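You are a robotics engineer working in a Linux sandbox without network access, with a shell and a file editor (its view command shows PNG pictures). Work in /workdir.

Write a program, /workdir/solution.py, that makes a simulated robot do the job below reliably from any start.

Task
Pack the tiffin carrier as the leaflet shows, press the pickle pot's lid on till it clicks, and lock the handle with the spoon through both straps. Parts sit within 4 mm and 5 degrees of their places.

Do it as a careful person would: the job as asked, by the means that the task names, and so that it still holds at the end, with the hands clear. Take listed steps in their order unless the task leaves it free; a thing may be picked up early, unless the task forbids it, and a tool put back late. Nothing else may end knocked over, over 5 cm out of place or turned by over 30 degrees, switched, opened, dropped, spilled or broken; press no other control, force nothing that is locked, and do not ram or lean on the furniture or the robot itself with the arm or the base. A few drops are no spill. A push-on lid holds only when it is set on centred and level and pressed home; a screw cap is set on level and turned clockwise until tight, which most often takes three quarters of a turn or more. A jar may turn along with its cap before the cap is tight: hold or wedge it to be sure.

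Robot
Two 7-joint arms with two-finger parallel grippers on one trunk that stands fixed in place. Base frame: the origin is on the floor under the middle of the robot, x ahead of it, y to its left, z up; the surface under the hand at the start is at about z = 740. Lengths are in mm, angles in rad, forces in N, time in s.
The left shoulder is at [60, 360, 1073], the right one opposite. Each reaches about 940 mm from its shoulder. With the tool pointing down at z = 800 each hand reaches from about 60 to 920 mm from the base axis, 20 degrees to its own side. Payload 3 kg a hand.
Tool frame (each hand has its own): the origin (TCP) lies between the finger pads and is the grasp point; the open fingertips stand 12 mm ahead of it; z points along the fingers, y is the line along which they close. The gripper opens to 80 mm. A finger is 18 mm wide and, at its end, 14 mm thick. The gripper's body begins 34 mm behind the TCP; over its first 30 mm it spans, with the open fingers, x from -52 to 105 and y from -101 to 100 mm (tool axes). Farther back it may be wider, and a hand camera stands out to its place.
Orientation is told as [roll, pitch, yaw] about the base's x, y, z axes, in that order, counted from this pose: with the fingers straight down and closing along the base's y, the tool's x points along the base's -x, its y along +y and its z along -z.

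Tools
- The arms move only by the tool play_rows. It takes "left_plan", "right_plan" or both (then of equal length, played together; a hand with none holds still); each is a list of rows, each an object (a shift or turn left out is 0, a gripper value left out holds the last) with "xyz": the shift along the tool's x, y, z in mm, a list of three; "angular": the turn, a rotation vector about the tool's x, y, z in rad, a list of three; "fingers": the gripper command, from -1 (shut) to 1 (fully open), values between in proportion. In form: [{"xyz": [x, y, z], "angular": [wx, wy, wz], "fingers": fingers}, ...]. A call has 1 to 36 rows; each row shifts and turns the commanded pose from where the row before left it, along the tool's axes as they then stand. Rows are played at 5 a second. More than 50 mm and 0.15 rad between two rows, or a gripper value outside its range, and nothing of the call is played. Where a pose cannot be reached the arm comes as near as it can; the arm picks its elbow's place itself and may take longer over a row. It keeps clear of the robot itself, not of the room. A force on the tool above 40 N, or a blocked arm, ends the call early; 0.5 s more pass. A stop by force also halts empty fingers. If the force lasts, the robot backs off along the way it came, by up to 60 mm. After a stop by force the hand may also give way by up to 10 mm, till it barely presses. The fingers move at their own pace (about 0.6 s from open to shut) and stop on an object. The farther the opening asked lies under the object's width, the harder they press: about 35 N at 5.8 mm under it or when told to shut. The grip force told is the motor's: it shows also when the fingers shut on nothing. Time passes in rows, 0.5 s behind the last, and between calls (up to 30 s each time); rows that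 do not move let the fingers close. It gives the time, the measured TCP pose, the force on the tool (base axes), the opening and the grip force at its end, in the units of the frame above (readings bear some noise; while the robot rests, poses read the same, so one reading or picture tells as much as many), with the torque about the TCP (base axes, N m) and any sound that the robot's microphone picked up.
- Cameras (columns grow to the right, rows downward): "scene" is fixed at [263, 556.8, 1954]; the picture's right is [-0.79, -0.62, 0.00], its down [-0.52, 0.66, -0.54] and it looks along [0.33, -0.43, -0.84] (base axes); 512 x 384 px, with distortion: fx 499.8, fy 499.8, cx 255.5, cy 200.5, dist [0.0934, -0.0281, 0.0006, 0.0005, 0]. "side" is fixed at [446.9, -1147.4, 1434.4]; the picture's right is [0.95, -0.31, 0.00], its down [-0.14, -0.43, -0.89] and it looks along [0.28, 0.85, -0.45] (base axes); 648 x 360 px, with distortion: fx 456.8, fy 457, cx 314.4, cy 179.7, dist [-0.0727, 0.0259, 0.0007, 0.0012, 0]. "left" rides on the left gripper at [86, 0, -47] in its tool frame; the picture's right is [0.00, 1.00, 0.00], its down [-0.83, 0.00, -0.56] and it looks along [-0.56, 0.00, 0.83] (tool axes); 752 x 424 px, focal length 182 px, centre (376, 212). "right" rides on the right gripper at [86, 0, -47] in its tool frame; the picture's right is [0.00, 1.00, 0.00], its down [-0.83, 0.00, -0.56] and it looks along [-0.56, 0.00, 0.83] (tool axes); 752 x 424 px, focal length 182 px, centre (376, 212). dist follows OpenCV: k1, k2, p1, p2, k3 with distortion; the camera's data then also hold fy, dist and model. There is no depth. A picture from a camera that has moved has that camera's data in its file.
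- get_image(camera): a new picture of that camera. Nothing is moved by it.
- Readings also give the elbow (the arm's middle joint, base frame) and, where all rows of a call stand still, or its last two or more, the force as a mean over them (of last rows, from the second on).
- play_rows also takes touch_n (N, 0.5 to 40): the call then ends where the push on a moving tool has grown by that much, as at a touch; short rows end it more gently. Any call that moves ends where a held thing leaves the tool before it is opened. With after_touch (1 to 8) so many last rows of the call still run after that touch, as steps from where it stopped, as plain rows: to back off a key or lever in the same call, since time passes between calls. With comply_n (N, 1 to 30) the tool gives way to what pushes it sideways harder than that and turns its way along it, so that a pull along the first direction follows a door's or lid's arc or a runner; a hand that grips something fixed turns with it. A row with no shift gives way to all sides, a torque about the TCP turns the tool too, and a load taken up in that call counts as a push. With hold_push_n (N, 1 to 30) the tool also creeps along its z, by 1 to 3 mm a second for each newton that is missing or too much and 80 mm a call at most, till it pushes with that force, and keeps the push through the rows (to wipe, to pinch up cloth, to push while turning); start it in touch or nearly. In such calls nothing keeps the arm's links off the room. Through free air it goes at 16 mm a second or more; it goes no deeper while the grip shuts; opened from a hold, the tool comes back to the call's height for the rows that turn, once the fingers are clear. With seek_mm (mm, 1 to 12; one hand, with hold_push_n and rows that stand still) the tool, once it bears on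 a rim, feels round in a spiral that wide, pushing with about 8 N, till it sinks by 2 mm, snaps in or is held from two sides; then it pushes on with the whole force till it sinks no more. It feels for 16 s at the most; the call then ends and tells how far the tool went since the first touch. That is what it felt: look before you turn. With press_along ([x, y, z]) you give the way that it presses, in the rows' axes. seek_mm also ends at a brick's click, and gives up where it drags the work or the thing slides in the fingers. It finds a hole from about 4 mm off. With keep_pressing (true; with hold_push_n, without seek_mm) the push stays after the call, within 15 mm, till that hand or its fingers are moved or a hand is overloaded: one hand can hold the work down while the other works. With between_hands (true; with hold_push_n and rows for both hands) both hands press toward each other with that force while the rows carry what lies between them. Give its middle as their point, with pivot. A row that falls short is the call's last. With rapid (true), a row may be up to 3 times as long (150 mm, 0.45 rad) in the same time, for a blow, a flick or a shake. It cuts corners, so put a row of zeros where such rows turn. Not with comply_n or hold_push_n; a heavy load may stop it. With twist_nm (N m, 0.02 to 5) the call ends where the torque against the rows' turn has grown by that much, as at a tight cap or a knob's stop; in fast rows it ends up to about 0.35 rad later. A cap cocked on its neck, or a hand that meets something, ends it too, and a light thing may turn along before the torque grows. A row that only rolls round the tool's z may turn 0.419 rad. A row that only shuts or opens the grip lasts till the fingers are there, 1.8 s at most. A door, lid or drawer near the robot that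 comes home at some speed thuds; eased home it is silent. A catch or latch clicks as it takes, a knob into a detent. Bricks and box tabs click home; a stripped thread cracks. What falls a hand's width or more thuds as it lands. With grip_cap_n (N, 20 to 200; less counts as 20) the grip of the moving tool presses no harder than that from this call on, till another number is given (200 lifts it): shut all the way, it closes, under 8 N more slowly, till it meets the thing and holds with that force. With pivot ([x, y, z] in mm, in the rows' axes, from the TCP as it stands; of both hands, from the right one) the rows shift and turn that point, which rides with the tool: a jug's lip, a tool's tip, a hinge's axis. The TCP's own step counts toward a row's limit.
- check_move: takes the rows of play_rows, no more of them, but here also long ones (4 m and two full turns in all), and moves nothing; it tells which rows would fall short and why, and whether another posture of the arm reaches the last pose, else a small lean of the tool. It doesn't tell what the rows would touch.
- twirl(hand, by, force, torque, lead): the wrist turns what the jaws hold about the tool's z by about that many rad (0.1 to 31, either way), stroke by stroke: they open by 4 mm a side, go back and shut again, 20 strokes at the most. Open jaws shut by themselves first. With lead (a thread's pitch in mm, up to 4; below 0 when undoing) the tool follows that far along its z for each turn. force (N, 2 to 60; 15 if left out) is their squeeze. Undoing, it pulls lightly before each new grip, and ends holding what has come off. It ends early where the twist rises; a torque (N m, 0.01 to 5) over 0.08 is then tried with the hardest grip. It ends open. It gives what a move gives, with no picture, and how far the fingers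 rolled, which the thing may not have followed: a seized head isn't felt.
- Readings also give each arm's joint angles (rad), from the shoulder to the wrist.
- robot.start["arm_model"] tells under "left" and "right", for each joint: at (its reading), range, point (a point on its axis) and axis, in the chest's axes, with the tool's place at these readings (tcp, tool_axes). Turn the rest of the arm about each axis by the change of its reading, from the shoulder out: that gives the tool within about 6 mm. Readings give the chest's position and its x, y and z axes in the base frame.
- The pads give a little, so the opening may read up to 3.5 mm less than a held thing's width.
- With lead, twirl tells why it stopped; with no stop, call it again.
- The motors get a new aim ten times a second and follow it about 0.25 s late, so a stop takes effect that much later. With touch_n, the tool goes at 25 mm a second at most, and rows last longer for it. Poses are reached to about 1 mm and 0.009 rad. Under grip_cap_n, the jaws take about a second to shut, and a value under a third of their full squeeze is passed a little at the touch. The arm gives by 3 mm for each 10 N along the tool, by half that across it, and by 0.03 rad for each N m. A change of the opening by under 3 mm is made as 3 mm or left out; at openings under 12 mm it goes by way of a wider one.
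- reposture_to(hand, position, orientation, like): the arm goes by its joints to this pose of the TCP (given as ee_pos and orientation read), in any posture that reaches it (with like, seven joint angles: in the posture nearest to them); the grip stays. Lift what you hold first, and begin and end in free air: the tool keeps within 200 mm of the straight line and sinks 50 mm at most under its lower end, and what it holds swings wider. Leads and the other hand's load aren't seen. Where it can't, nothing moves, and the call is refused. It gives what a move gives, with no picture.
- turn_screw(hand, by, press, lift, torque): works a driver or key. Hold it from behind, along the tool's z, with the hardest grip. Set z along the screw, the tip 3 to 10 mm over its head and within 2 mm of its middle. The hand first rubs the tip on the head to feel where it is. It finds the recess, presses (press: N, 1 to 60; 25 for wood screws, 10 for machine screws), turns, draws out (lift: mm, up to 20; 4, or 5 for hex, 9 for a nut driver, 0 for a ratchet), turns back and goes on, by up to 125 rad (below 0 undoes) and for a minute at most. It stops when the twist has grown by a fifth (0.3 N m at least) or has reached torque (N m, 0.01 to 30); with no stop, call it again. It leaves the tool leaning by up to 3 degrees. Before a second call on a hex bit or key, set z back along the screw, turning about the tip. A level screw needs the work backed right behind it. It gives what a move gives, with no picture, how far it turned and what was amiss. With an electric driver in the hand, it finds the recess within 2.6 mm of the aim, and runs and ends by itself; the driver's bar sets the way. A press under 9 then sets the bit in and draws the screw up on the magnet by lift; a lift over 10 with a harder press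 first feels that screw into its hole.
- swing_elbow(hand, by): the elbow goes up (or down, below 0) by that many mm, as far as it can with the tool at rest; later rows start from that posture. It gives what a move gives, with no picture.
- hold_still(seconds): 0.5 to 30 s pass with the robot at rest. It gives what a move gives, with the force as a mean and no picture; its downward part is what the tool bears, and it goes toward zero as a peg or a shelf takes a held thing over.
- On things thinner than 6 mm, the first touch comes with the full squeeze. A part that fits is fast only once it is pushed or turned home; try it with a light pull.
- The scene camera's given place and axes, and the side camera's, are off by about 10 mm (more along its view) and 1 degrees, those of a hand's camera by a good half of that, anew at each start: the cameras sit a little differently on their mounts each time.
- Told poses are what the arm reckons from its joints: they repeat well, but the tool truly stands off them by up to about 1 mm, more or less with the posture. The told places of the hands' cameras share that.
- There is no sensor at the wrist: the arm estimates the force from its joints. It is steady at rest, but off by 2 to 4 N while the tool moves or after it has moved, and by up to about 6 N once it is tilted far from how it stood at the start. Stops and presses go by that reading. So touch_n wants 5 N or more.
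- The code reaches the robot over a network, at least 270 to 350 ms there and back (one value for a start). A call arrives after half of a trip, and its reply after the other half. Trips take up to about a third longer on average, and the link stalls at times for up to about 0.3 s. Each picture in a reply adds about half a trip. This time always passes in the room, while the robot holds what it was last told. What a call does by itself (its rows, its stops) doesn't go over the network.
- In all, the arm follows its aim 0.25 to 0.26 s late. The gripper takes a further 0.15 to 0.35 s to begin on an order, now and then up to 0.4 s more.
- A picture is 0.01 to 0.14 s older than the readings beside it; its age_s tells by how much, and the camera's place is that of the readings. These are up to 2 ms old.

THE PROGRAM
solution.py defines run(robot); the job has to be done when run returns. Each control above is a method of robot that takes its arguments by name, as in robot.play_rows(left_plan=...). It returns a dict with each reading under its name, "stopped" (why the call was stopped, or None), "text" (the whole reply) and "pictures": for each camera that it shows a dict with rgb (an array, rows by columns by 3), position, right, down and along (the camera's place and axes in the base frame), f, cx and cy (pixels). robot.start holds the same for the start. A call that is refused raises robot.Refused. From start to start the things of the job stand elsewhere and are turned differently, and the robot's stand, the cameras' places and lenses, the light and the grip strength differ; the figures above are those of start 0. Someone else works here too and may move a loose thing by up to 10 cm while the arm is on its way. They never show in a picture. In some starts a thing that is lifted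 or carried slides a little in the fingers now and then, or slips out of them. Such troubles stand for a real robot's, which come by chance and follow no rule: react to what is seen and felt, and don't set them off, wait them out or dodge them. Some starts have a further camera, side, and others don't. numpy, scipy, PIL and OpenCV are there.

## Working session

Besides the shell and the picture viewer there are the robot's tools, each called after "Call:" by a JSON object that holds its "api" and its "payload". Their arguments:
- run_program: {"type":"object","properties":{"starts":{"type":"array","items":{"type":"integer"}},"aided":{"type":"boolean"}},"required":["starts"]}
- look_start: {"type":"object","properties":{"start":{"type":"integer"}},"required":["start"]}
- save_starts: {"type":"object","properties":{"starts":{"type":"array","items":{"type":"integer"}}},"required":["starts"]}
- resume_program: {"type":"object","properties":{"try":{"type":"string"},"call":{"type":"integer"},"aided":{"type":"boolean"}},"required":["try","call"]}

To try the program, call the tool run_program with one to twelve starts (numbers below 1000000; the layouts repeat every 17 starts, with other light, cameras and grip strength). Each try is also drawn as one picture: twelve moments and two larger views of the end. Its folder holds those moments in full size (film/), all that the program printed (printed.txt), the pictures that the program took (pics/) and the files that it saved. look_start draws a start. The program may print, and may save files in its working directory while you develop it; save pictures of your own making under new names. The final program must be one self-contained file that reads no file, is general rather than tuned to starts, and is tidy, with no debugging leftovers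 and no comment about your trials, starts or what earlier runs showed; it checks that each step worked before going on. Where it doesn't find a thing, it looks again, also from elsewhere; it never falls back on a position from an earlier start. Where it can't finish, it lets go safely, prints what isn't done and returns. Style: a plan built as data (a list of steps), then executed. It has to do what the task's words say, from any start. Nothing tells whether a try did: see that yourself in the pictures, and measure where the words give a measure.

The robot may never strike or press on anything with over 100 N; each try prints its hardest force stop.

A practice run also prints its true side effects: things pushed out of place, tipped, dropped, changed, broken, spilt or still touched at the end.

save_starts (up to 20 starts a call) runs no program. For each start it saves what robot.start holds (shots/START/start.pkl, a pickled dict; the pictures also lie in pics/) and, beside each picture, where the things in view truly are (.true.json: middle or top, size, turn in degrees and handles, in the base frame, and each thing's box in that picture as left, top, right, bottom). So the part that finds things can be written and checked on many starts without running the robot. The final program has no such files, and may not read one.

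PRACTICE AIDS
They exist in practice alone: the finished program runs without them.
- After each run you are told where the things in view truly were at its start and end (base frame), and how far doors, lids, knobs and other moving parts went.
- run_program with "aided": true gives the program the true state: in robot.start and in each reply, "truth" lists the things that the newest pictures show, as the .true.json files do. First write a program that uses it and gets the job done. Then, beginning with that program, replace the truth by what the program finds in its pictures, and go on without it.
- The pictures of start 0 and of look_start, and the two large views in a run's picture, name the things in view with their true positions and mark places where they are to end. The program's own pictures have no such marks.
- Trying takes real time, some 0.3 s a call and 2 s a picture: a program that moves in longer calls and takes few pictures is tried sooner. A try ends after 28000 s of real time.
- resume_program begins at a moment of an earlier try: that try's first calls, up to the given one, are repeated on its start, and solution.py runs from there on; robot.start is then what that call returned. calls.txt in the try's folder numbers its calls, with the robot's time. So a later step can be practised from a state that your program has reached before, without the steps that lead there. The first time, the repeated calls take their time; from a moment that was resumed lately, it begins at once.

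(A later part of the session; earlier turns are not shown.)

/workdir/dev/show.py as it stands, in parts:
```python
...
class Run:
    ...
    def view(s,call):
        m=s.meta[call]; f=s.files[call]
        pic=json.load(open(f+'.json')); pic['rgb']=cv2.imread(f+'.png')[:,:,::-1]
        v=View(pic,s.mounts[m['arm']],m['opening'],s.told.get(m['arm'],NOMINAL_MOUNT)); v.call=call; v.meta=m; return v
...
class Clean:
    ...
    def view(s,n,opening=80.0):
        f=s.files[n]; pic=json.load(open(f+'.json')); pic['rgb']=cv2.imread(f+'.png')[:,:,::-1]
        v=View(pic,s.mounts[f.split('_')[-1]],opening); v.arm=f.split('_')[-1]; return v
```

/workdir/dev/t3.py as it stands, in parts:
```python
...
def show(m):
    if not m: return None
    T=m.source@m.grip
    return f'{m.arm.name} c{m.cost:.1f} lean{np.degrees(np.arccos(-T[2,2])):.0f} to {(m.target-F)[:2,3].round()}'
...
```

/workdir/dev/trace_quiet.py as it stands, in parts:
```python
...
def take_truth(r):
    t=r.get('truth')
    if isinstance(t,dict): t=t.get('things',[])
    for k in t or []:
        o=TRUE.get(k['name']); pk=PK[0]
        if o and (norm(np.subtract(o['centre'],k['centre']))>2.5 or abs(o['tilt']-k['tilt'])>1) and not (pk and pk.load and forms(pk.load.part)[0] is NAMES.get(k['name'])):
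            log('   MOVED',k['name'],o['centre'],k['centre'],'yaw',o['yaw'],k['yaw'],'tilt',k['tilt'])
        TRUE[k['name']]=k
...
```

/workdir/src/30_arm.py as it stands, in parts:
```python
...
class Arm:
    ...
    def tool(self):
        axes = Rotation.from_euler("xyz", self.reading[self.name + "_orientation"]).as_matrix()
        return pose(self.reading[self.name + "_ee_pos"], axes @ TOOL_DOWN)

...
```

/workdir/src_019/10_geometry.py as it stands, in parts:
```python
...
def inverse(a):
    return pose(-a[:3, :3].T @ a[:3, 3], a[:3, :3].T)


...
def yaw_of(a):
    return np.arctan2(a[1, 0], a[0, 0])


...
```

```bash
cd /workdir && sed -i "s/    for k in t or \[\]:/    for k in [k for k in t or [] if 'tilt' in k]:/" dev/trace.py dev/trace_quiet.py && for s in 0 1 2 3 4 5 6 7 8 9 10 11; do echo "## $s"; grep -h "DROP\|LANDED" runs/054_start$s/log.txt | cut -d']' -f2- | paste - - | cut -c1-140; done; grep -n "" runs/054_start10/log.txt | sed -n '/DROP handle/,$p' | cut -d: -f2- | grep -v "confirms\|carrier head\|watch straps\|as_it_lies\|SHORT" | cut -c1-170 | head -90
```

```text
## 0
 DROP pot lid row 12/20 height 117 from frame 138	 LANDED TRUE [750, 180, 746] z740 y-76 t0
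 DROP tiffin lid row 29/42 height 38 from frame 196	 LANDED TRUE [825, -127, 754] z740 y113 t0
 DROP handle row 21/22 height 219 from frame 71	 LANDED TRUE [897, -137, 765] z740 y-31 t0
 DROP spoon row 17/19 height 152 from frame 200	 LANDED TRUE [675, -146, 742] z738 y-107 t1
## 1
 DROP pot lid row 14/21 height 113 from frame 114	 LANDED TRUE [679, 154, 748] z739 y-124 t175
## 2
 DROP pot lid row 15/25 height 50 from frame 167	 LANDED TRUE [756, 101, 746] z740 y-125 t0
 DROP tiffin lid row 15/15 height 207 from frame 70	 LANDED TRUE [573, 63, 755] z735 y-103 t175
## 3
 DROP pot lid row 15/19 height 160 from frame 128	 LANDED TRUE [661, 315, 746] z740 y-38 t0
 DROP tiffin lid row 14/20 height 132 from frame 157	 LANDED TRUE [785, 68, 754] z740 y-33 t0
 DROP handle row 20/21 height 197 from frame 78	 LANDED TRUE [923, 268, 755] z727 y24 t116
## 4
 DROP pot lid row 16/23 height 100 from frame 177	 LANDED TRUE [830, 211, 746] z740 y-57 t0
 DROP tiffin lid row 13/15 height 213 from frame 87	 LANDED TRUE [255, 114, 38] z-6 y116 t32
## 5
 DROP pot lid row 18/19 height 207 from frame 68	 LANDED TRUE [1021, 729, 7] z0 y51 t179
## 6
 DROP pot lid row 19/22 height 210 from frame 104	 LANDED TRUE [765, 76, 746] z740 y-55 t0
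 DROP tiffin lid row 11/15 height 213 from frame 122	 LANDED TRUE [692, -137, 754] z740 y-77 t0
 DROP handle row 30/32 height 180 from frame 79	 LANDED TRUE [828, -73, 765] z740 y91 t0
 DROP spoon row 16/19 height 215 from frame 173	 LANDED TRUE [639, -175, 742] z738 y-111 t1
## 7
 DROP pot lid row 20/22 height 180 from frame 97	 LANDED TRUE [758, 97, 746] z740 y23 t0
 DROP tiffin lid row 16/18 height 199 from frame 105	 LANDED TRUE [770, -88, 754] z740 y54 t180
## 8
 DROP pot lid row 18/25 height 116 from frame 191	 LANDED TRUE [813, 182, 746] z740 y151 t0
 DROP tiffin lid row 13/20 height 105 from frame 168	 LANDED TRUE [737, -64, 760] z738 y171 t7
 DROP handle row 21/30 height 18 from frame 290	 LANDED TRUE [853, -182, 755] z727 y-11 t116
 DROP spoon row 15/20 height 86 from frame 194	 LANDED TRUE [621, -106, 743] z739 y-94 t180
## 9
 DROP pot lid row 14/22 height 118 from frame 144	 LANDED TRUE [750, 192, 746] z740 y11 t0
 DROP tiffin lid row 16/16 height 207 from frame 70	 LANDED TRUE [935, -179, 754] z740 y51 t180
 DROP handle row 22/22 height 223 from frame 56	 LANDED TRUE [784, 11, 913] z888 y66 t0
## 10
 DROP pot lid row 17/17 height 207 from frame 63	 LANDED TRUE [836, 153, 746] z740 y85 t0
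 DROP tiffin lid row 14/22 height 185 from frame 146	 LANDED TRUE [746, -68, 754] z740 y-155 t0
 DROP handle row 23/32 height 96 from frame 171	 LANDED TRUE [679, -49, 765] z740 y-140 t0
 DROP spoon row 10/16 height 53 from frame 201	 LANDED TRUE [727, -118, 742] z738 y-86 t1
## 11
 DROP pot lid row 11/16 height 166 from frame 74	 LANDED TRUE [624, 182, 746] z740 y133 t179
 DROP tiffin lid row 15/15 height 207 from frame 70	 LANDED TRUE [389, -159, 17] z-18 y80 t165
[386 705s] DROP handle row 23/32 height 96 from frame 171
[389 708s] LANDED TRUE [679, -49, 765] z740 y-140 t0
[389 708s] TROUBLE dropped on purpose
[401 727s]  detect handle [679.3 -50.1 740.1] y39.9 t0.0 0.96/611 TRUE [679, -49, 765] z740 y-140 t0
[401 727s]  detect handle None TRUE [679, -49, 765] z740 y-140 t0
[401 727s]  detect handle None TRUE [679, -49, 765] z740 y-140 t0
[401 727s] TAKE handle left lean -0.0 cost 4.6 to [781.9  74.  910. ] y-88.2 t0.0
[405 745s]    take handle d [0.2 1.  0.1] [ 0.  0. -0.] 0.97/212 [678.9 -49.1 740.1] y39.9 t0.0 TRUE [679, -49, 765] z740 y-140 t0
[407 747s]    take handle d [ 0.3  0.  -0.1] [ 0.  0. -0.] 0.95/414 [679.1 -48.9 739.9] y39.8 t0.0 TRUE [679, -49, 765] z740 y-140 t0
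[409 750s]    take handle d [ 0.1 -0.  -0.5] [0. 0. 0.] 0.93/576 [679.2 -48.8 739.5] y39.9 t0.0 TRUE [679, -49, 765] z740 y-140 t0
[413 755s]    held [ 0.  -0.3 -0.1] [-0.3  0.1 -0.1] 0.91/133 disp0.5 o15.5 at [679.  -48.1 753.6] y39.6 t0.1 TRUE [678, -49, 779] z754 y-140 t0
[415 764s]    held [ 0.2 -0.1 -0.2] [-0.2 -0.1  0.1] 0.73/105 disp0.5 o15.5 at [711.4  71.1 946.5] y-87.9 t0.3 TRUE [711, 71, 972] z947 y92 t0
[415 764s]    gauge outline d [0.5 0.7 0.2] [ 0.   0.  -0.1] 0.87/214 [781.2  74.6 740.2] y91.8 t0.0 TRUE [781, 74, 837] z740 y91 t0
[417 767s]    held [ 0.  0. -0.] [0.1 0.1 0. ] 0.66/90 disp0.1 o15.5 at [781.4  74.3 947.1] y-88.4 t0.1 TRUE [781, 75, 973] z947 y92 t0
[417 767s]    gauge outline d [-0.1 -0.2  0.1] [ 0.   0.  -0.2] 0.91/331 [781.3  74.5 740.1] y91.5 t0.0 TRUE [781, 74, 837] z740 y91 t0
[419 769s]    held [-0.1  0.  -0. ] [ 0.1  0.1 -0. ] 0.66/91 disp0.2 o15.5 at [781.4  74.3 940.4] y-88.4 t0.1 TRUE [781, 74, 966] z941 y92 t0
[419 769s]    gauge outline d [ 0.  -0.   0.2] [ 0.   0.  -0.1] 0.92/442 [781.4  74.5 740.2] y91.5 t0.0 TRUE [781, 74, 837] z740 y91 t0
[421 772s]    held [-0.1  0.1 -0. ] [ 0.2  0.1 -0.1] 0.68/94 disp0.3 o15.5 at [781.1  74.6 928.7] y-88.4 t0.1 TRUE [781, 75, 954] z929 y92 t0
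[423 774s]    held [-0.1  0.3 -0.1] [ 0.4  0.2 -0.1] 0.67/90 disp0.5 o15.5 at [781.   74.4 919.4] y-88.9 t0.1 TRUE [781, 75, 945] z920 y91 t0
[424 779s]    STOP stopped in row 13 (left hand): the force on the tool changed by as muc [780.9, 74.0, 948.2] [419.5, -450.2, 1078.3]
[428 783s]    locate handle d [ 0.5 -0.5 -1. ] [-0.5 -0.4 -0.2] 0.60/85 [780.9  74.  909. ] y-88.7 t0.7 TRUE [781, 75, 935] z910 y91 t0
[432 787s]    locate handle d [ 0.5 -0.3 -0.9] [-0.3 -0.2 -0.2] 0.56/226 [781.   74.  909.1] y-88.7 t0.4 TRUE [781, 75, 935] z910 y91 t0
[432 787s] ===== 10 lock the handle with the spoon through both straps
[432 787s] TAKE spoon right lean 22.0 cost 11.7 to [781.7  62.5 917. ] y-88.5 t0.0
[436 797s]    take spoon d [0.8 0.6 0.5] [ 0.   0.  -0.1] 1.00/157 [600.1  65.3 761. ] y-69.6 t0.0 TRUE [599, 66, 759] z756 y-70 t0
[438 800s]    take spoon d [-0.3 -0.2  0.1] [ 0.  0. -0.] 1.00/314 [599.8  65.4 760.6] y-69.6 t0.0 TRUE [599, 66, 759] z756 y-70 t0
[440 803s]    take spoon d [0.2 0.1 0.4] [0. 0. 0.] 0.95/450 [600.   65.3 760.9] y-69.6 t0.0 TRUE [599, 66, 759] z756 y-70 t0
[445 812s] DROP spoon row 10/16 height 53 from frame 201
[448 815s] LANDED TRUE [727, -118, 742] z738 y-86 t1
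[448 815s] TROUBLE dropped on purpose
[460 835s]  detect spoon [ 725.5 -132.5  753.3] y-85.7 t0.0 0.53/250 TRUE [727, -118, 742] z738 y-86 t1
[460 835s]  detect spoon [ 727.2 -118.5  744.3] y-85.7 t0.0 1.00/471 TRUE [727, -118, 742] z738 y-86 t1
[460 835s] TAKE spoon right lean 10.0 cost 39.1 to [781.7  62.5 917. ] y-88.5 t0.0
[463 841s]    take spoon d [-1.3  0.4 -1.4] [ 0.   0.  -0.3] 0.99/156 [ 727.5 -117.2  743.1] y-86.1 t0.0 TRUE [727, -118, 742] z738 y-86 t1
[465 844s]    take spoon d [ 0.3  0.1 -0.5] [ 0.  0. -0.] 0.92/294 [ 727.7 -117.4  744. ] y-86.1 t0.0 TRUE [727, -118, 742] z738 y-86 t1
[467 847s]    take spoon d [0.6 0.  0.5] [ 0.  0. -0.] 0.88/422 [ 727.7 -118.   745. ] y-86.1 t0.0 TRUE [727, -118, 742] z738 y-86 t1
[473 856s]    gauge outline d [ 1.7  0.2 -0.3] [ 0.   0.  -0.3] 0.61/88 [781.6  72.8 739.7] y-88.8 t0.0 TRUE [781, 74, 837] z740 y91 t0
[479 868s]    watch head d [-1.2 -0.7 -0.7] [0.  0.  0.4] 0.61/606 [780.9  74.  739.3] y-88.5 t0.0 
[480 868s]    watch spoon d [-1.  -0.4 -2.6] [ 0.5 -1.1  0. ] 0.64/203 [ 784.5 -105.6  916.3] y-88.5 t1.0 
[485 876s]    watch head d [ 0.2  0.3 -0.1] [0. 0. 0.] 0.61/606 [781.   73.9 739.3] y-88.5 t0.0 
[486 876s]    watch spoon d [ 1.1 -0.3  0.1] [ 0.4 -0.1 -0.2] 0.66/206 [ 785.5 -107.2  916.9] y-88.8 t0.6 
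[491 883s]    watch head d [-0.1  0.1  0.1] [ 0.  0. -0.] 0.63/623 [780.9  74.1 739.3] y-88.5 t0.0 
[492 883s]    watch spoon d [-0.3  4.9 -3.6] [0.1 2.2 2.5] 0.57/178 [ 791.  -105.1  914.2] y-86.3 t2.5 
[497 890s]    watch head d [ 0.   0.2 -0. ] [0. 0. 0.] 0.63/625 [780.9  74.1 739.3] y-88.6 t0.0 
[498 890s]    watch spoon d [-0.9 -0.2 -0.1] [0.1 0.1 0.4] 0.50/154 [ 784.1 -105.4  918.1] y-87.8 t0.4 
[514 915s]    MOVED tiffin handle [780.0, 74.0, 935.0] [780.0, 76.0, 936.0] yaw 91.0 90.0 tilt 3
[520 925s]    MOVED tiffin handle [779.0, 79.0, 936.0] [779.0, 75.0, 935.0] yaw 89.0 89.0 tilt 0
[524 929s]    watch head d [ 0.3 -2.5  0.1] [ 0.   0.  -2.4] 0.63/625 [778.2  73.8 739.4] y-91.2 t0.0 
[525 929s]    watch spoon d [ 1.1 -0.3 -0.4] [-0.   0.2  1. ] 0.53/164 [ 784.3 -106.3  916.7] y-88.2 t0.3 
[530 937s]    watch head d [ 0.   0.2 -0.1] [0.  0.  0.1] 0.65/648 [778.3  73.8 739.3] y-91.3 t0.0 
[531 937s]    watch spoon d [-0.9 -0.5 -0.4] [ 0.2  0.1 -0.4] 0.59/183 [ 773.3 -105.   917.6] y-91.8 t0.1 
[535 944s]    MOVED tiffin frame [778.0, 74.0, 838.0] [779.0, 81.0, 841.0] yaw 89.0 89.0 tilt 4
[535 944s]    MOVED chicken rice tin [779.0, 74.0, 770.0] [779.0, 76.0, 774.0] yaw 4.0 4.0 tilt 4
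[535 944s]    MOVED curry tin [778.0, 73.0, 816.0] [779.0, 79.0, 820.0] yaw 176.0 177.0 tilt 4
[535 944s]    MOVED salad tin [779.0, 74.0, 862.0] [780.0, 82.0, 866.0] yaw -45.0 -45.0 tilt 4
[535 944s]    MOVED pickle pot [779.0, 74.0, 860.0] [780.0, 83.0, 864.0] yaw -136.0 -136.0 tilt 4
[535 944s]    MOVED tiffin lid [779.0, 74.0, 896.0] [780.0, 85.0, 900.0] yaw -123.0 -123.0 tilt 4
[535 944s]    MOVED tiffin handle [779.0, 76.0, 935.0] [780.0, 89.0, 939.0] yaw 89.0 89.0 tilt 4
[535 944s]    MOVED pickle pot lid [779.0, 74.0, 872.0] [780.0, 84.0, 876.0] yaw 81.0 81.0 tilt 4
[538 948s]    MOVED tiffin frame [779.0, 81.0, 841.0] [778.0, 74.0, 837.0] yaw 89.0 89.0 tilt 0
[538 948s]    MOVED chicken rice tin [779.0, 76.0, 774.0] [779.0, 74.0, 770.0] yaw 4.0 4.0 tilt 0
[538 948s]    MOVED curry tin [779.0, 79.0, 820.0] [778.0, 74.0, 816.0] yaw 176.0 176.0 tilt 0
[538 948s]    MOVED salad tin [780.0, 82.0, 866.0] [779.0, 74.0, 862.0] yaw -45.0 -45.0 tilt 0
[538 948s]    MOVED pickle pot [780.0, 83.0, 864.0] [779.0, 75.0, 860.0] yaw -136.0 -136.0 tilt 0
[538 948s]    MOVED tiffin lid [780.0, 85.0, 900.0] [779.0, 75.0, 896.0] yaw -123.0 -123.0 tilt 0
[538 948s]    MOVED tiffin handle [781.0, 89.0, 939.0] [779.0, 76.0, 935.0] yaw 89.0 89.0 tilt 0
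[538 948s]    MOVED pickle pot lid [780.0, 84.0, 876.0] [779.0, 75.0, 872.0] yaw 81.0 81.0 tilt 0
[538 948s] TROUBLE the spoon does not go through the straps
[548 964s]    locate spoon d [ 2.4 -3.4 -0.6] [-0.4 -0.9 -3.2] 1.00/157 [ 724.5 -120.6  743.9] y-89.3 t1.0 TRUE [724, -120, 742] z738 y-89 t1
[552 968s]    locate spoon d [ 1.9 -3.5 -0.7] [-0.5 -0.8 -3.3] 1.00/471 [ 724.4 -120.1  743.8] y-89.4 t0.9 TRUE [724, -120, 742] z738 y-89 t1
[554 973s] TAKE spoon right lean 10.0 cost 38.8 to [781.9  60.8 917. ] y-88.8 t0.0
[557 976s]    take spoon d [-0.7 -0.1 -1.4] [ 0.  0. -0.] 1.00/157 [ 724.3 -119.4  743.1] y-89.4 t0.0 TRUE [724, -120, 742] z738 y-89 t1
[559 978s]    take spoon d [ 0.2  0.1 -0.4] [0. 0. 0.] 0.93/298 [ 724.4 -119.6  744.1] y-89.4 t0.0 TRUE [724, -120, 742] z738 y-89 t1
[560 982s]    STOP stopped in row 9 (right hand): the force on the tool changed by as muc [419.1, 448.7, 1081.1] [724.6, -197.2, 753.5]
[561 982s]    take spoon d [0.5 0.  0.5] [0. 0. 0.] 0.87/417 [ 724.4 -120.1  745. ] y-89.4 t0.0 TRUE [724, -120, 742] z738 y-89 t1
[567 990s]    gauge outline d [-0.4 -2.7 -0.2] [ 0.  0. -2.] 0.61/89 [778.9  73.1 739.8] y-90.8 t0.0 TRUE [778, 74, 837] z740 y89 t0
[573 1000s]    watch head d [-1.6 -0.6 -0.7] [ 0.   0.  -0.4] 0.64/628 [778.3  74.8 739.3] y-91.2 t0.0 
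[574 1000s]    watch spoon d [-0.9 -0.9 -2.5] [ 0.5 -1.1 -0.3] 0.61/193 [ 775.5 -106.   916.2] y-91.1 t0.9 
[579 1007s]    watch head d [-0.1  0.2  0.3] [0. 0. 0.] 0.64/636 [778.3  74.8 739.5] y-91.4 t0.0 
[580 1007s]    watch spoon d [-0.8  3.3 -3. ] [-0.1  2.6  2.8] 0.55/173 [ 777.2 -104.2  913.8] y-88.4 t2.4 
[585 1015s]    watch head d [ 0.   0.1 -0.3] [ 0.  0. -0.] 0.65/643 [778.3  74.7 739.2] y-91.5 t0.0 
[586 1015s]    watch spoon d [ 0.8  1.2 -0.6] [0.3 0.2 0.1] 0.62/191 [ 774.6 -106.4  917.1] y-91.6 t0.5 
[602 1040s]    MOVED tiffin handle [778.0, 76.0, 935.0] [777.0, 78.0, 936.0] yaw 88.0 87.0 tilt 3
[608 1050s]    MOVED tiffin lid [776.0, 77.0, 897.0] [776.0, 74.0, 896.0] yaw -126.0 -125.0 tilt 0
[608 1050s]    MOVED tiffin handle [776.0, 80.0, 936.0] [776.0, 75.0, 935.0] yaw 86.0 86.0 tilt 0
[608 1050s]    MOVED pickle pot lid [776.0, 78.0, 873.0] [776.0, 75.0, 872.0] yaw 78.0 79.0 tilt 0
[612 1055s]    watch head d [ 0.2 -3.1  0.1] [ 0.   0.  -2.4] 0.65/647 [775.   74.5 739.3] y-93.8 t0.0 
[613 1055s]    watch spoon d [ 1.3  2.8 -2. ] [ 0.4 -1.5 -0.5] 0.61/189 [ 777.4 -105.5  914. ] y-92.1 t1.7 
[618 1063s]    watch head d [-0.1  0.2  0.1] [0.  0.  0.1] 0.66/655 [775.1  74.6 739.4] y-93.9 t0.0 
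[619 1063s]    watch spoon d [3.  0.9 0.1] [ 0.5 -0.   0.1] 0.65/206 [ 762.9 -108.4  918.1] y-93.7 t0.6 
```

```bash
cd /workdir && sed -n '/^\[619 /,$p' runs/054_start10/log.txt | grep -v "confirms\|carrier head\|watch straps\|as_it_lies\|SHORT\|MOVED [cps]\|MOVED tiffin lid\|watch head" | cut -c1-170 | head -70; cat > dev/t4.py <<'EOF'
exec(open('dev/show.py').read())
r=Run('054_start10')
for c in sorted(r.meta):
    m=r.meta[c]
    if 470<c<535 and m['arm']=='right':
        t=m['truth']['tiffin spoon']; v=r.view(c); P=v.tool@inverse(m['load'][1])
        print(c,t['centre'],t['yaw'],t['tilt'],t['foot_top_z'],'believed',P[:3,3].round(1),np.degrees(yaw_of(P)).round(1),m['opening'])
EOF
python3 dev/t4.py
```

```text
[619 1063s]    watch spoon d [3.  0.9 0.1] [ 0.5 -0.   0.1] 0.65/206 [ 762.9 -108.4  918.1] y-93.7 t0.6 
[625 1070s]    watch spoon d [ 2.8  1.9 -1.4] [ 0.4 -0.2 -0.1] 0.66/207 [ 764.7 -107.9  916.7] y-94.2 t0.5 
[626 1072s] TROUBLE the spoon does not go through the straps
[636 1089s]    locate spoon d [-0.9 -1.8  1.8] [-0.3  0.7 -0.8] 0.29/43 [ 722.6 -119.2  746.3] y-90.2 t0.8 TRUE [714, -114, 742] z738 y-91 t1
[643 1098s]    locate spoon d [-0.5  1.3  3.3] [-0.2  1.7 -1.8] 0.39/59 [ 725.6 -119.5  747.8] y-91.2 t1.7 TRUE [714, -114, 742] z738 y-91 t1
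[650 1108s]    locate spoon d [-1.2 -1.7  2. ] [-0.2  0.6 -0.9] 0.29/44 [ 722.6 -118.9  746.5] y-90.3 t0.6 TRUE [714, -114, 742] z738 y-91 t1
[654 1112s]    locate spoon d [-1.  -2.6 -0.5] [ 1.6 -0.   3.5] 0.29/129 [ 721.8 -119.1  744. ] y-85.8 t1.6 TRUE [714, -114, 742] z738 y-91 t1
[654 1112s] TROUBLE the spoon is not where it was set down
[663 1129s]  detect spoon None TRUE [714, -114, 742] z738 y-91 t1
[663 1129s]  detect spoon [ 713.8 -115.2  744. ] y-90.5 t0.0 1.00/470 TRUE [714, -114, 742] z738 y-91 t1
[663 1129s] TAKE spoon right lean 10.0 cost 36.8 to [778.7  61.1 917. ] y-90.8 t0.0
[666 1136s]    take spoon d [-1.5  0.5 -1.4] [ 0.   0.  -0.4] 1.00/157 [ 714.4 -113.7  743.1] y-90.9 t0.0 TRUE [714, -114, 742] z738 y-91 t1
[668 1138s]    take spoon d [-0.  -0.1 -0.9] [0. 0. 0.] 0.97/308 [ 714.3 -113.7  743.6] y-90.9 t0.0 TRUE [714, -114, 742] z738 y-91 t1
[669 1142s]    STOP stopped in row 9 (right hand): the force on the tool changed by as muc [419.4, 449.3, 1079.7] [712.9, -191.2, 753.7]
[670 1142s]    take spoon d [0.7 0.  0.4] [ 0.  0. -0.] 0.87/417 [ 714.3 -114.4  744.9] y-90.9 t0.0 TRUE [714, -114, 742] z738 y-91 t1
[676 1150s]    gauge outline d [ 0.3 -3.   0.1] [ 0.   0.  -1.1] 0.53/78 [775.9  72.8 740.1] y-92.0 t0.0 TRUE [775, 74, 837] z740 y86 t0
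[683 1160s]    watch spoon d [-0.1 -0.6 -2.2] [ 0.3 -1.2  0. ] 0.63/200 [ 769.5 -107.   915.4] y-92.0 t1.4 
[689 1168s]    watch spoon d [-2.2  2.1 -3.1] [0.1 2.6 2.7] 0.58/183 [ 763.4 -102.9  915.3] y-91.1 t2.8 
[695 1176s]    watch spoon d [ 0.   0.9 -0.9] [0.1 0.2 0.4] 0.59/185 [ 763.5 -105.3  916.6] y-93.9 t0.1 
[702 1186s]    MOVED tiffin frame [775.0, 74.0, 838.0] [776.0, 81.0, 841.0] yaw 86.0 86.0 tilt 4
[702 1186s]    MOVED tiffin handle [776.0, 75.0, 935.0] [776.0, 89.0, 939.0] yaw 86.0 86.0 tilt 3
[705 1190s]    MOVED tiffin frame [776.0, 82.0, 841.0] [775.0, 75.0, 837.0] yaw 86.0 86.0 tilt 0
[705 1190s]    MOVED tiffin handle [776.0, 89.0, 939.0] [776.0, 76.0, 935.0] yaw 86.0 86.0 tilt 0
[710 1194s]    watch spoon d [-0.2  0.4  0.4] [ 0.3  0.5 -0.1] 0.59/186 [ 762.2 -102.   917.3] y-94.1 t0.8 
[714 1202s]    MOVED tiffin handle [776.0, 76.0, 935.0] [776.0, 76.0, 936.0] yaw 86.0 86.0 tilt 2
[717 1206s]    MOVED tiffin frame [775.0, 75.0, 838.0] [776.0, 83.0, 842.0] yaw 86.0 86.0 tilt 4
[717 1206s]    MOVED tiffin handle [776.0, 76.0, 936.0] [777.0, 91.0, 939.0] yaw 86.0 87.0 tilt 2
[720 1209s]    MOVED tiffin frame [777.0, 83.0, 842.0] [775.0, 76.0, 837.0] yaw 86.0 86.0 tilt 0
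[720 1209s]    MOVED tiffin handle [778.0, 91.0, 940.0] [776.0, 77.0, 935.0] yaw 86.0 86.0 tilt 0
[725 1214s]    watch spoon d [ 1.   0.3 -0.1] [ 0.3 -0.2 -0. ] 0.61/191 [ 761.8 -103.5  918.3] y-94.0 t0.7 
[732 1225s]    MOVED tiffin frame [775.0, 77.0, 838.0] [776.0, 84.0, 842.0] yaw 86.0 86.0 tilt 4
[732 1225s]    MOVED tiffin handle [776.0, 78.0, 935.0] [777.0, 92.0, 939.0] yaw 86.0 86.0 tilt 3
[735 1228s]    MOVED tiffin frame [776.0, 84.0, 842.0] [775.0, 77.0, 837.0] yaw 86.0 86.0 tilt 0
[735 1228s]    MOVED tiffin handle [777.0, 92.0, 939.0] [776.0, 78.0, 935.0] yaw 86.0 86.0 tilt 0
[740 1234s]    watch spoon d [-0.1  0.2  0.8] [0.3 0.4 0.3] 0.62/195 [ 763.3 -100.6  918. ] y-93.8 t0.3 
[747 1244s]    MOVED tiffin frame [775.0, 77.0, 838.0] [775.0, 85.0, 842.0] yaw 86.0 86.0 tilt 4
[747 1244s]    MOVED tiffin handle [776.0, 78.0, 935.0] [776.0, 93.0, 939.0] yaw 86.0 87.0 tilt 3
[750 1248s]    MOVED tiffin frame [775.0, 85.0, 842.0] [775.0, 78.0, 837.0] yaw 86.0 86.0 tilt 0
[750 1248s]    MOVED tiffin handle [776.0, 93.0, 939.0] [776.0, 79.0, 935.0] yaw 86.0 86.0 tilt 0
[750 1248s] TROUBLE the spoon does not go through the straps
[756 1260s]    STOP stopped in row 13 (right hand): the force on the tool changed by as mu [420.8, 449.8, 1080.5] [705.0, -193.7, 755.6]
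[757 1262s]    MOVED tiffin spoon [711.0, -118.0, 742.0] [711.0, -118.0, 742.0] yaw -94.0 -94.0 tilt 1
[760 1265s]    locate spoon d [ 3.7 -2.9 -0.5] [-0.5 -0.8 -3.1] 1.00/157 [ 711.4 -118.1  744. ] y-94.1 t0.9 TRUE [711, -118, 742] z738 y-94 t1
[764 1268s]    locate spoon d [ 4.1 -2.8 -0.4] [-0.6 -0.9 -3.2] 1.00/471 [ 711.4 -118.5  744.1] y-94.1 t1.1 TRUE [711, -118, 742] z738 y-94 t1
[766 1273s] TAKE spoon right lean 10.0 cost 35.5 to [775.4  60.8 917. ] y-92.0 t0.0
[769 1276s]    take spoon d [-0.8  0.  -1. ] [ 0.  0. -0.] 0.96/154 [ 711.5 -117.7  743.5] y-94.1 t0.0 TRUE [711, -118, 742] z738 y-94 t1
[771 1278s]    take spoon d [ 0.1  0.1 -0.1] [0. 0. 0.] 0.90/287 [ 711.5 -117.8  744.4] y-94.1 t0.0 TRUE [711, -118, 742] z738 y-94 t1
[772 1282s]    STOP stopped in row 9 (right hand): the force on the tool changed by as muc [420.8, 449.8, 1080.5] [705.1, -195.3, 753.5]
[773 1282s]    take spoon d [0.3 0.  0.8] [ 0.  0. -0.] 0.87/417 [ 711.5 -118.2  745.3] y-94.1 t0.0 TRUE [711, -118, 742] z738 y-94 t1
[779 1290s]    gauge outline d [-3.6  0.1 -0.3] [ 0.   0.  -1.1] 0.63/81 [776.1  76.4 739.7] y-93.0 t0.0 TRUE [775, 78, 837] z740 y86 t0
[786 1300s]    watch spoon d [-0.2 -0.9 -1.9] [ 0.6 -0.8 -0.2] 0.64/198 [ 765.3 -103.8  916.2] y-93.2 t1.2 
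[792 1308s]    watch spoon d [-1.8  3.1 -3.3] [0.2 2.4 2.7] 0.60/185 [766.3 -99.7 913.9] y-91.0 t2.3 
[798 1316s]    watch spoon d [-0.8  1.  -0.7] [0.3 0.3 0.2] 0.55/172 [ 762.7 -101.   917. ] y-93.8 t0.4 
[805 1326s]    MOVED tiffin frame [775.0, 79.0, 838.0] [776.0, 86.0, 842.0] yaw 86.0 86.0 tilt 4
[805 1326s]    MOVED tiffin handle [776.0, 80.0, 935.0] [776.0, 93.0, 939.0] yaw 86.0 86.0 tilt 3
[808 1330s]    MOVED tiffin frame [776.0, 86.0, 842.0] [774.0, 79.0, 837.0] yaw 86.0 85.0 tilt 0
[808 1330s]    MOVED tiffin handle [777.0, 93.0, 939.0] [775.0, 80.0, 935.0] yaw 86.0 86.0 tilt 0
[813 1334s]    watch spoon d [ 0.4 -0.2  0.7] [0.3 0.2 0.4] 0.55/173 [761.1 -98.3 918.3] y-93.6 t0.6 
[819 1342s]    watch spoon d [ 0.5  0.6 -0.6] [ 0.2 -0.2 -0. ] 0.56/176 [ 760.3 -100.8  916.7] y-95.0 t0.2 
[835 1367s]    MOVED tiffin handle [774.0, 78.0, 935.0] [773.0, 82.0, 936.0] yaw 85.0 84.0 tilt 3
[841 1378s]    MOVED tiffin frame [773.0, 80.0, 838.0] [761.0, -59.0, 838.0] yaw 83.0 83.0 tilt 0
[841 1378s]    MOVED tiffin handle [773.0, 84.0, 936.0] [761.0, -57.0, 936.0] yaw 83.0 83.0 tilt 3
[845 1382s] TROUBLE the frame is not where it was
[848 1389s]    MOVED tiffin frame [761.0, -59.0, 838.0] [747.0, -79.0, 845.0] yaw 83.0 67.0 tilt 8
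[848 1389s]    MOVED tiffin handle [761.0, -57.0, 936.0] [724.0, -110.0, 953.0] yaw 83.0 74.0 tilt 42
[848 1389s]    STOP stopped in row 8 (right hand): the force on the tool passed its limit  [419.4, 447.7, 1081.6] [702.7, -200.3, 856.2]
[848 1389s] TROUBLE a move ended early (stopped in row 8 (right hand): the force on the tool passed its limit at 48 N (the readings are from after the stop); the commande
[849 1390s]    MOVED tiffin frame [747.0, -79.0, 845.0] [758.0, -83.0, 842.0] yaw 67.0 55.0 tilt 4
[849 1390s]    MOVED tiffin handle [724.0, -110.0, 953.0] [725.0, -101.0, 952.0] yaw 74.0 67.0 tilt 43
[850 1392s]    MOVED tiffin frame [758.0, -83.0, 842.0] [759.0, -81.0, 844.0] yaw 55.0 55.0 tilt 6
471 [727.0, -118.0, 755.0] -86.0 1 [751.0, 759.0] believed [ 727.7 -117.2  759.3] -86.0 27.1
473 [786.0, -137.0, 913.0] -89.0 1 [909.0, 917.0] believed [ 786.2 -136.2  917.5] -88.6 27.1
480 [785.0, -107.0, 914.0] -89.0 1 [910.0, 919.0] believed [ 784.9 -106.5  918.9] -88.6 27.1
486 [786.0, -108.0, 915.0] -89.0 1 [912.0, 918.0] believed [ 785.7 -106.   916.8] -88.5 27.1
492 [786.0, -106.0, 916.0] -89.0 1 [912.0, 919.0] believed [ 786.1 -105.5  917.7] -88.8 27.1
498 [780.0, -107.0, 920.0] -91.0 3 [913.0, 926.0] believed [ 784.3 -106.3  918.2] -88.2 27.1
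500 [780.0, -93.0, 919.0] -92.0 2 [913.0, 925.0] believed [784.2 -91.  917.7] -88.8 27.1
503 [780.0, -83.0, 919.0] -92.0 3 [912.0, 926.0] believed [784.2 -81.3 917.2] -88.8 27.1
506 [779.0, -74.0, 919.0] -92.0 3 [912.0, 926.0] believed [783.9 -72.  917. ] -88.8 27.1
509 [779.0, -48.0, 920.0] -92.0 2 [913.0, 926.0] believed [783.  -46.2 918.4] -89.0 27.1
512 [778.0, -7.0, 919.0] -92.0 2 [912.0, 926.0] believed [782.5  -5.7 917.8] -89.0 27.1
515 [777.0, 27.0, 918.0] -91.0 3 [910.0, 926.0] believed [780.9  29.  917.5] -88.4 27.1
518 [777.0, 35.0, 918.0] -92.0 3 [910.0, 927.0] believed [781.7  36.4 918.7] -88.7 27.1
525 [779.0, -107.0, 918.0] -91.0 2 [912.0, 925.0] believed [ 784.6 -105.1  917.1] -89.2 27.1
531 [769.0, -106.0, 920.0] -95.0 3 [912.0, 927.0] believed [ 773.8 -105.9  918. ] -91.4 27.1
533 [769.0, -95.0, 919.0] -94.0 3 [912.0, 927.0] believed [773.9 -94.  917.3] -91.4 27.1
```

```bash
cd /workdir && ls && wc -l src/*.py && ls dev && ls runs | tail -30
```

```text
dev
pics
runs
shots
solution.py
src
src_019
start0
view
    17 src/00_head.py
    91 src/10_geometry.py
   260 src/20_vision.py
   119 src/25_calibration.py
   189 src/30_arm.py
   339 src/40_parts.py
   154 src/45_finding.py
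   371 src/50_planning.py
    79 src/55_ways.py
   601 src/60_packer.py
    34 src/70_plan.py
  2254 total
acc.py
acc2.py
ba.py
base.py
build.py
cal.py
cal006.pkl
cal_all.py
chk.py
clean_031.py
clean_039.py
clean_041.py
clean_048.py
clean_051.py
crop.py
det_test.py
drop.py
ed.py
fing.py
fing2.py
fing3.py
fit_test.py
fk.py
fuzz.py
fuzz2.py
fuzz3.py
lay.py
leaf_test.py
lib.py
m1.py
m2.py
m3.py
m4.py
meas.py
mont.py
obs_test.py
plan_test.py
pre_clean.py
pre_lean.py
show.py
slips.py
summ.py
t1.py
t2.py
t3.py
t4.py
trace.py
trace_quiet.py
wat.py
x1.py
x2.py
x3.py
x4.py
x5.py
x6.py
x7.py
x_common.py
048_start200015
048_start200016
049_start200012
050_start200012
051_start300000
051_start300001
051_start300002
051_start300003
051_start300004
051_start300005
051_start300006
051_start300007
051_start300008
051_start300009
051_start300010
051_start300011
052_start300008
053_start300011
054_start0
054_start1
054_start10
054_start11
054_start2
054_start3
054_start4
054_start5
054_start6
054_start7
054_start8
054_start9
```

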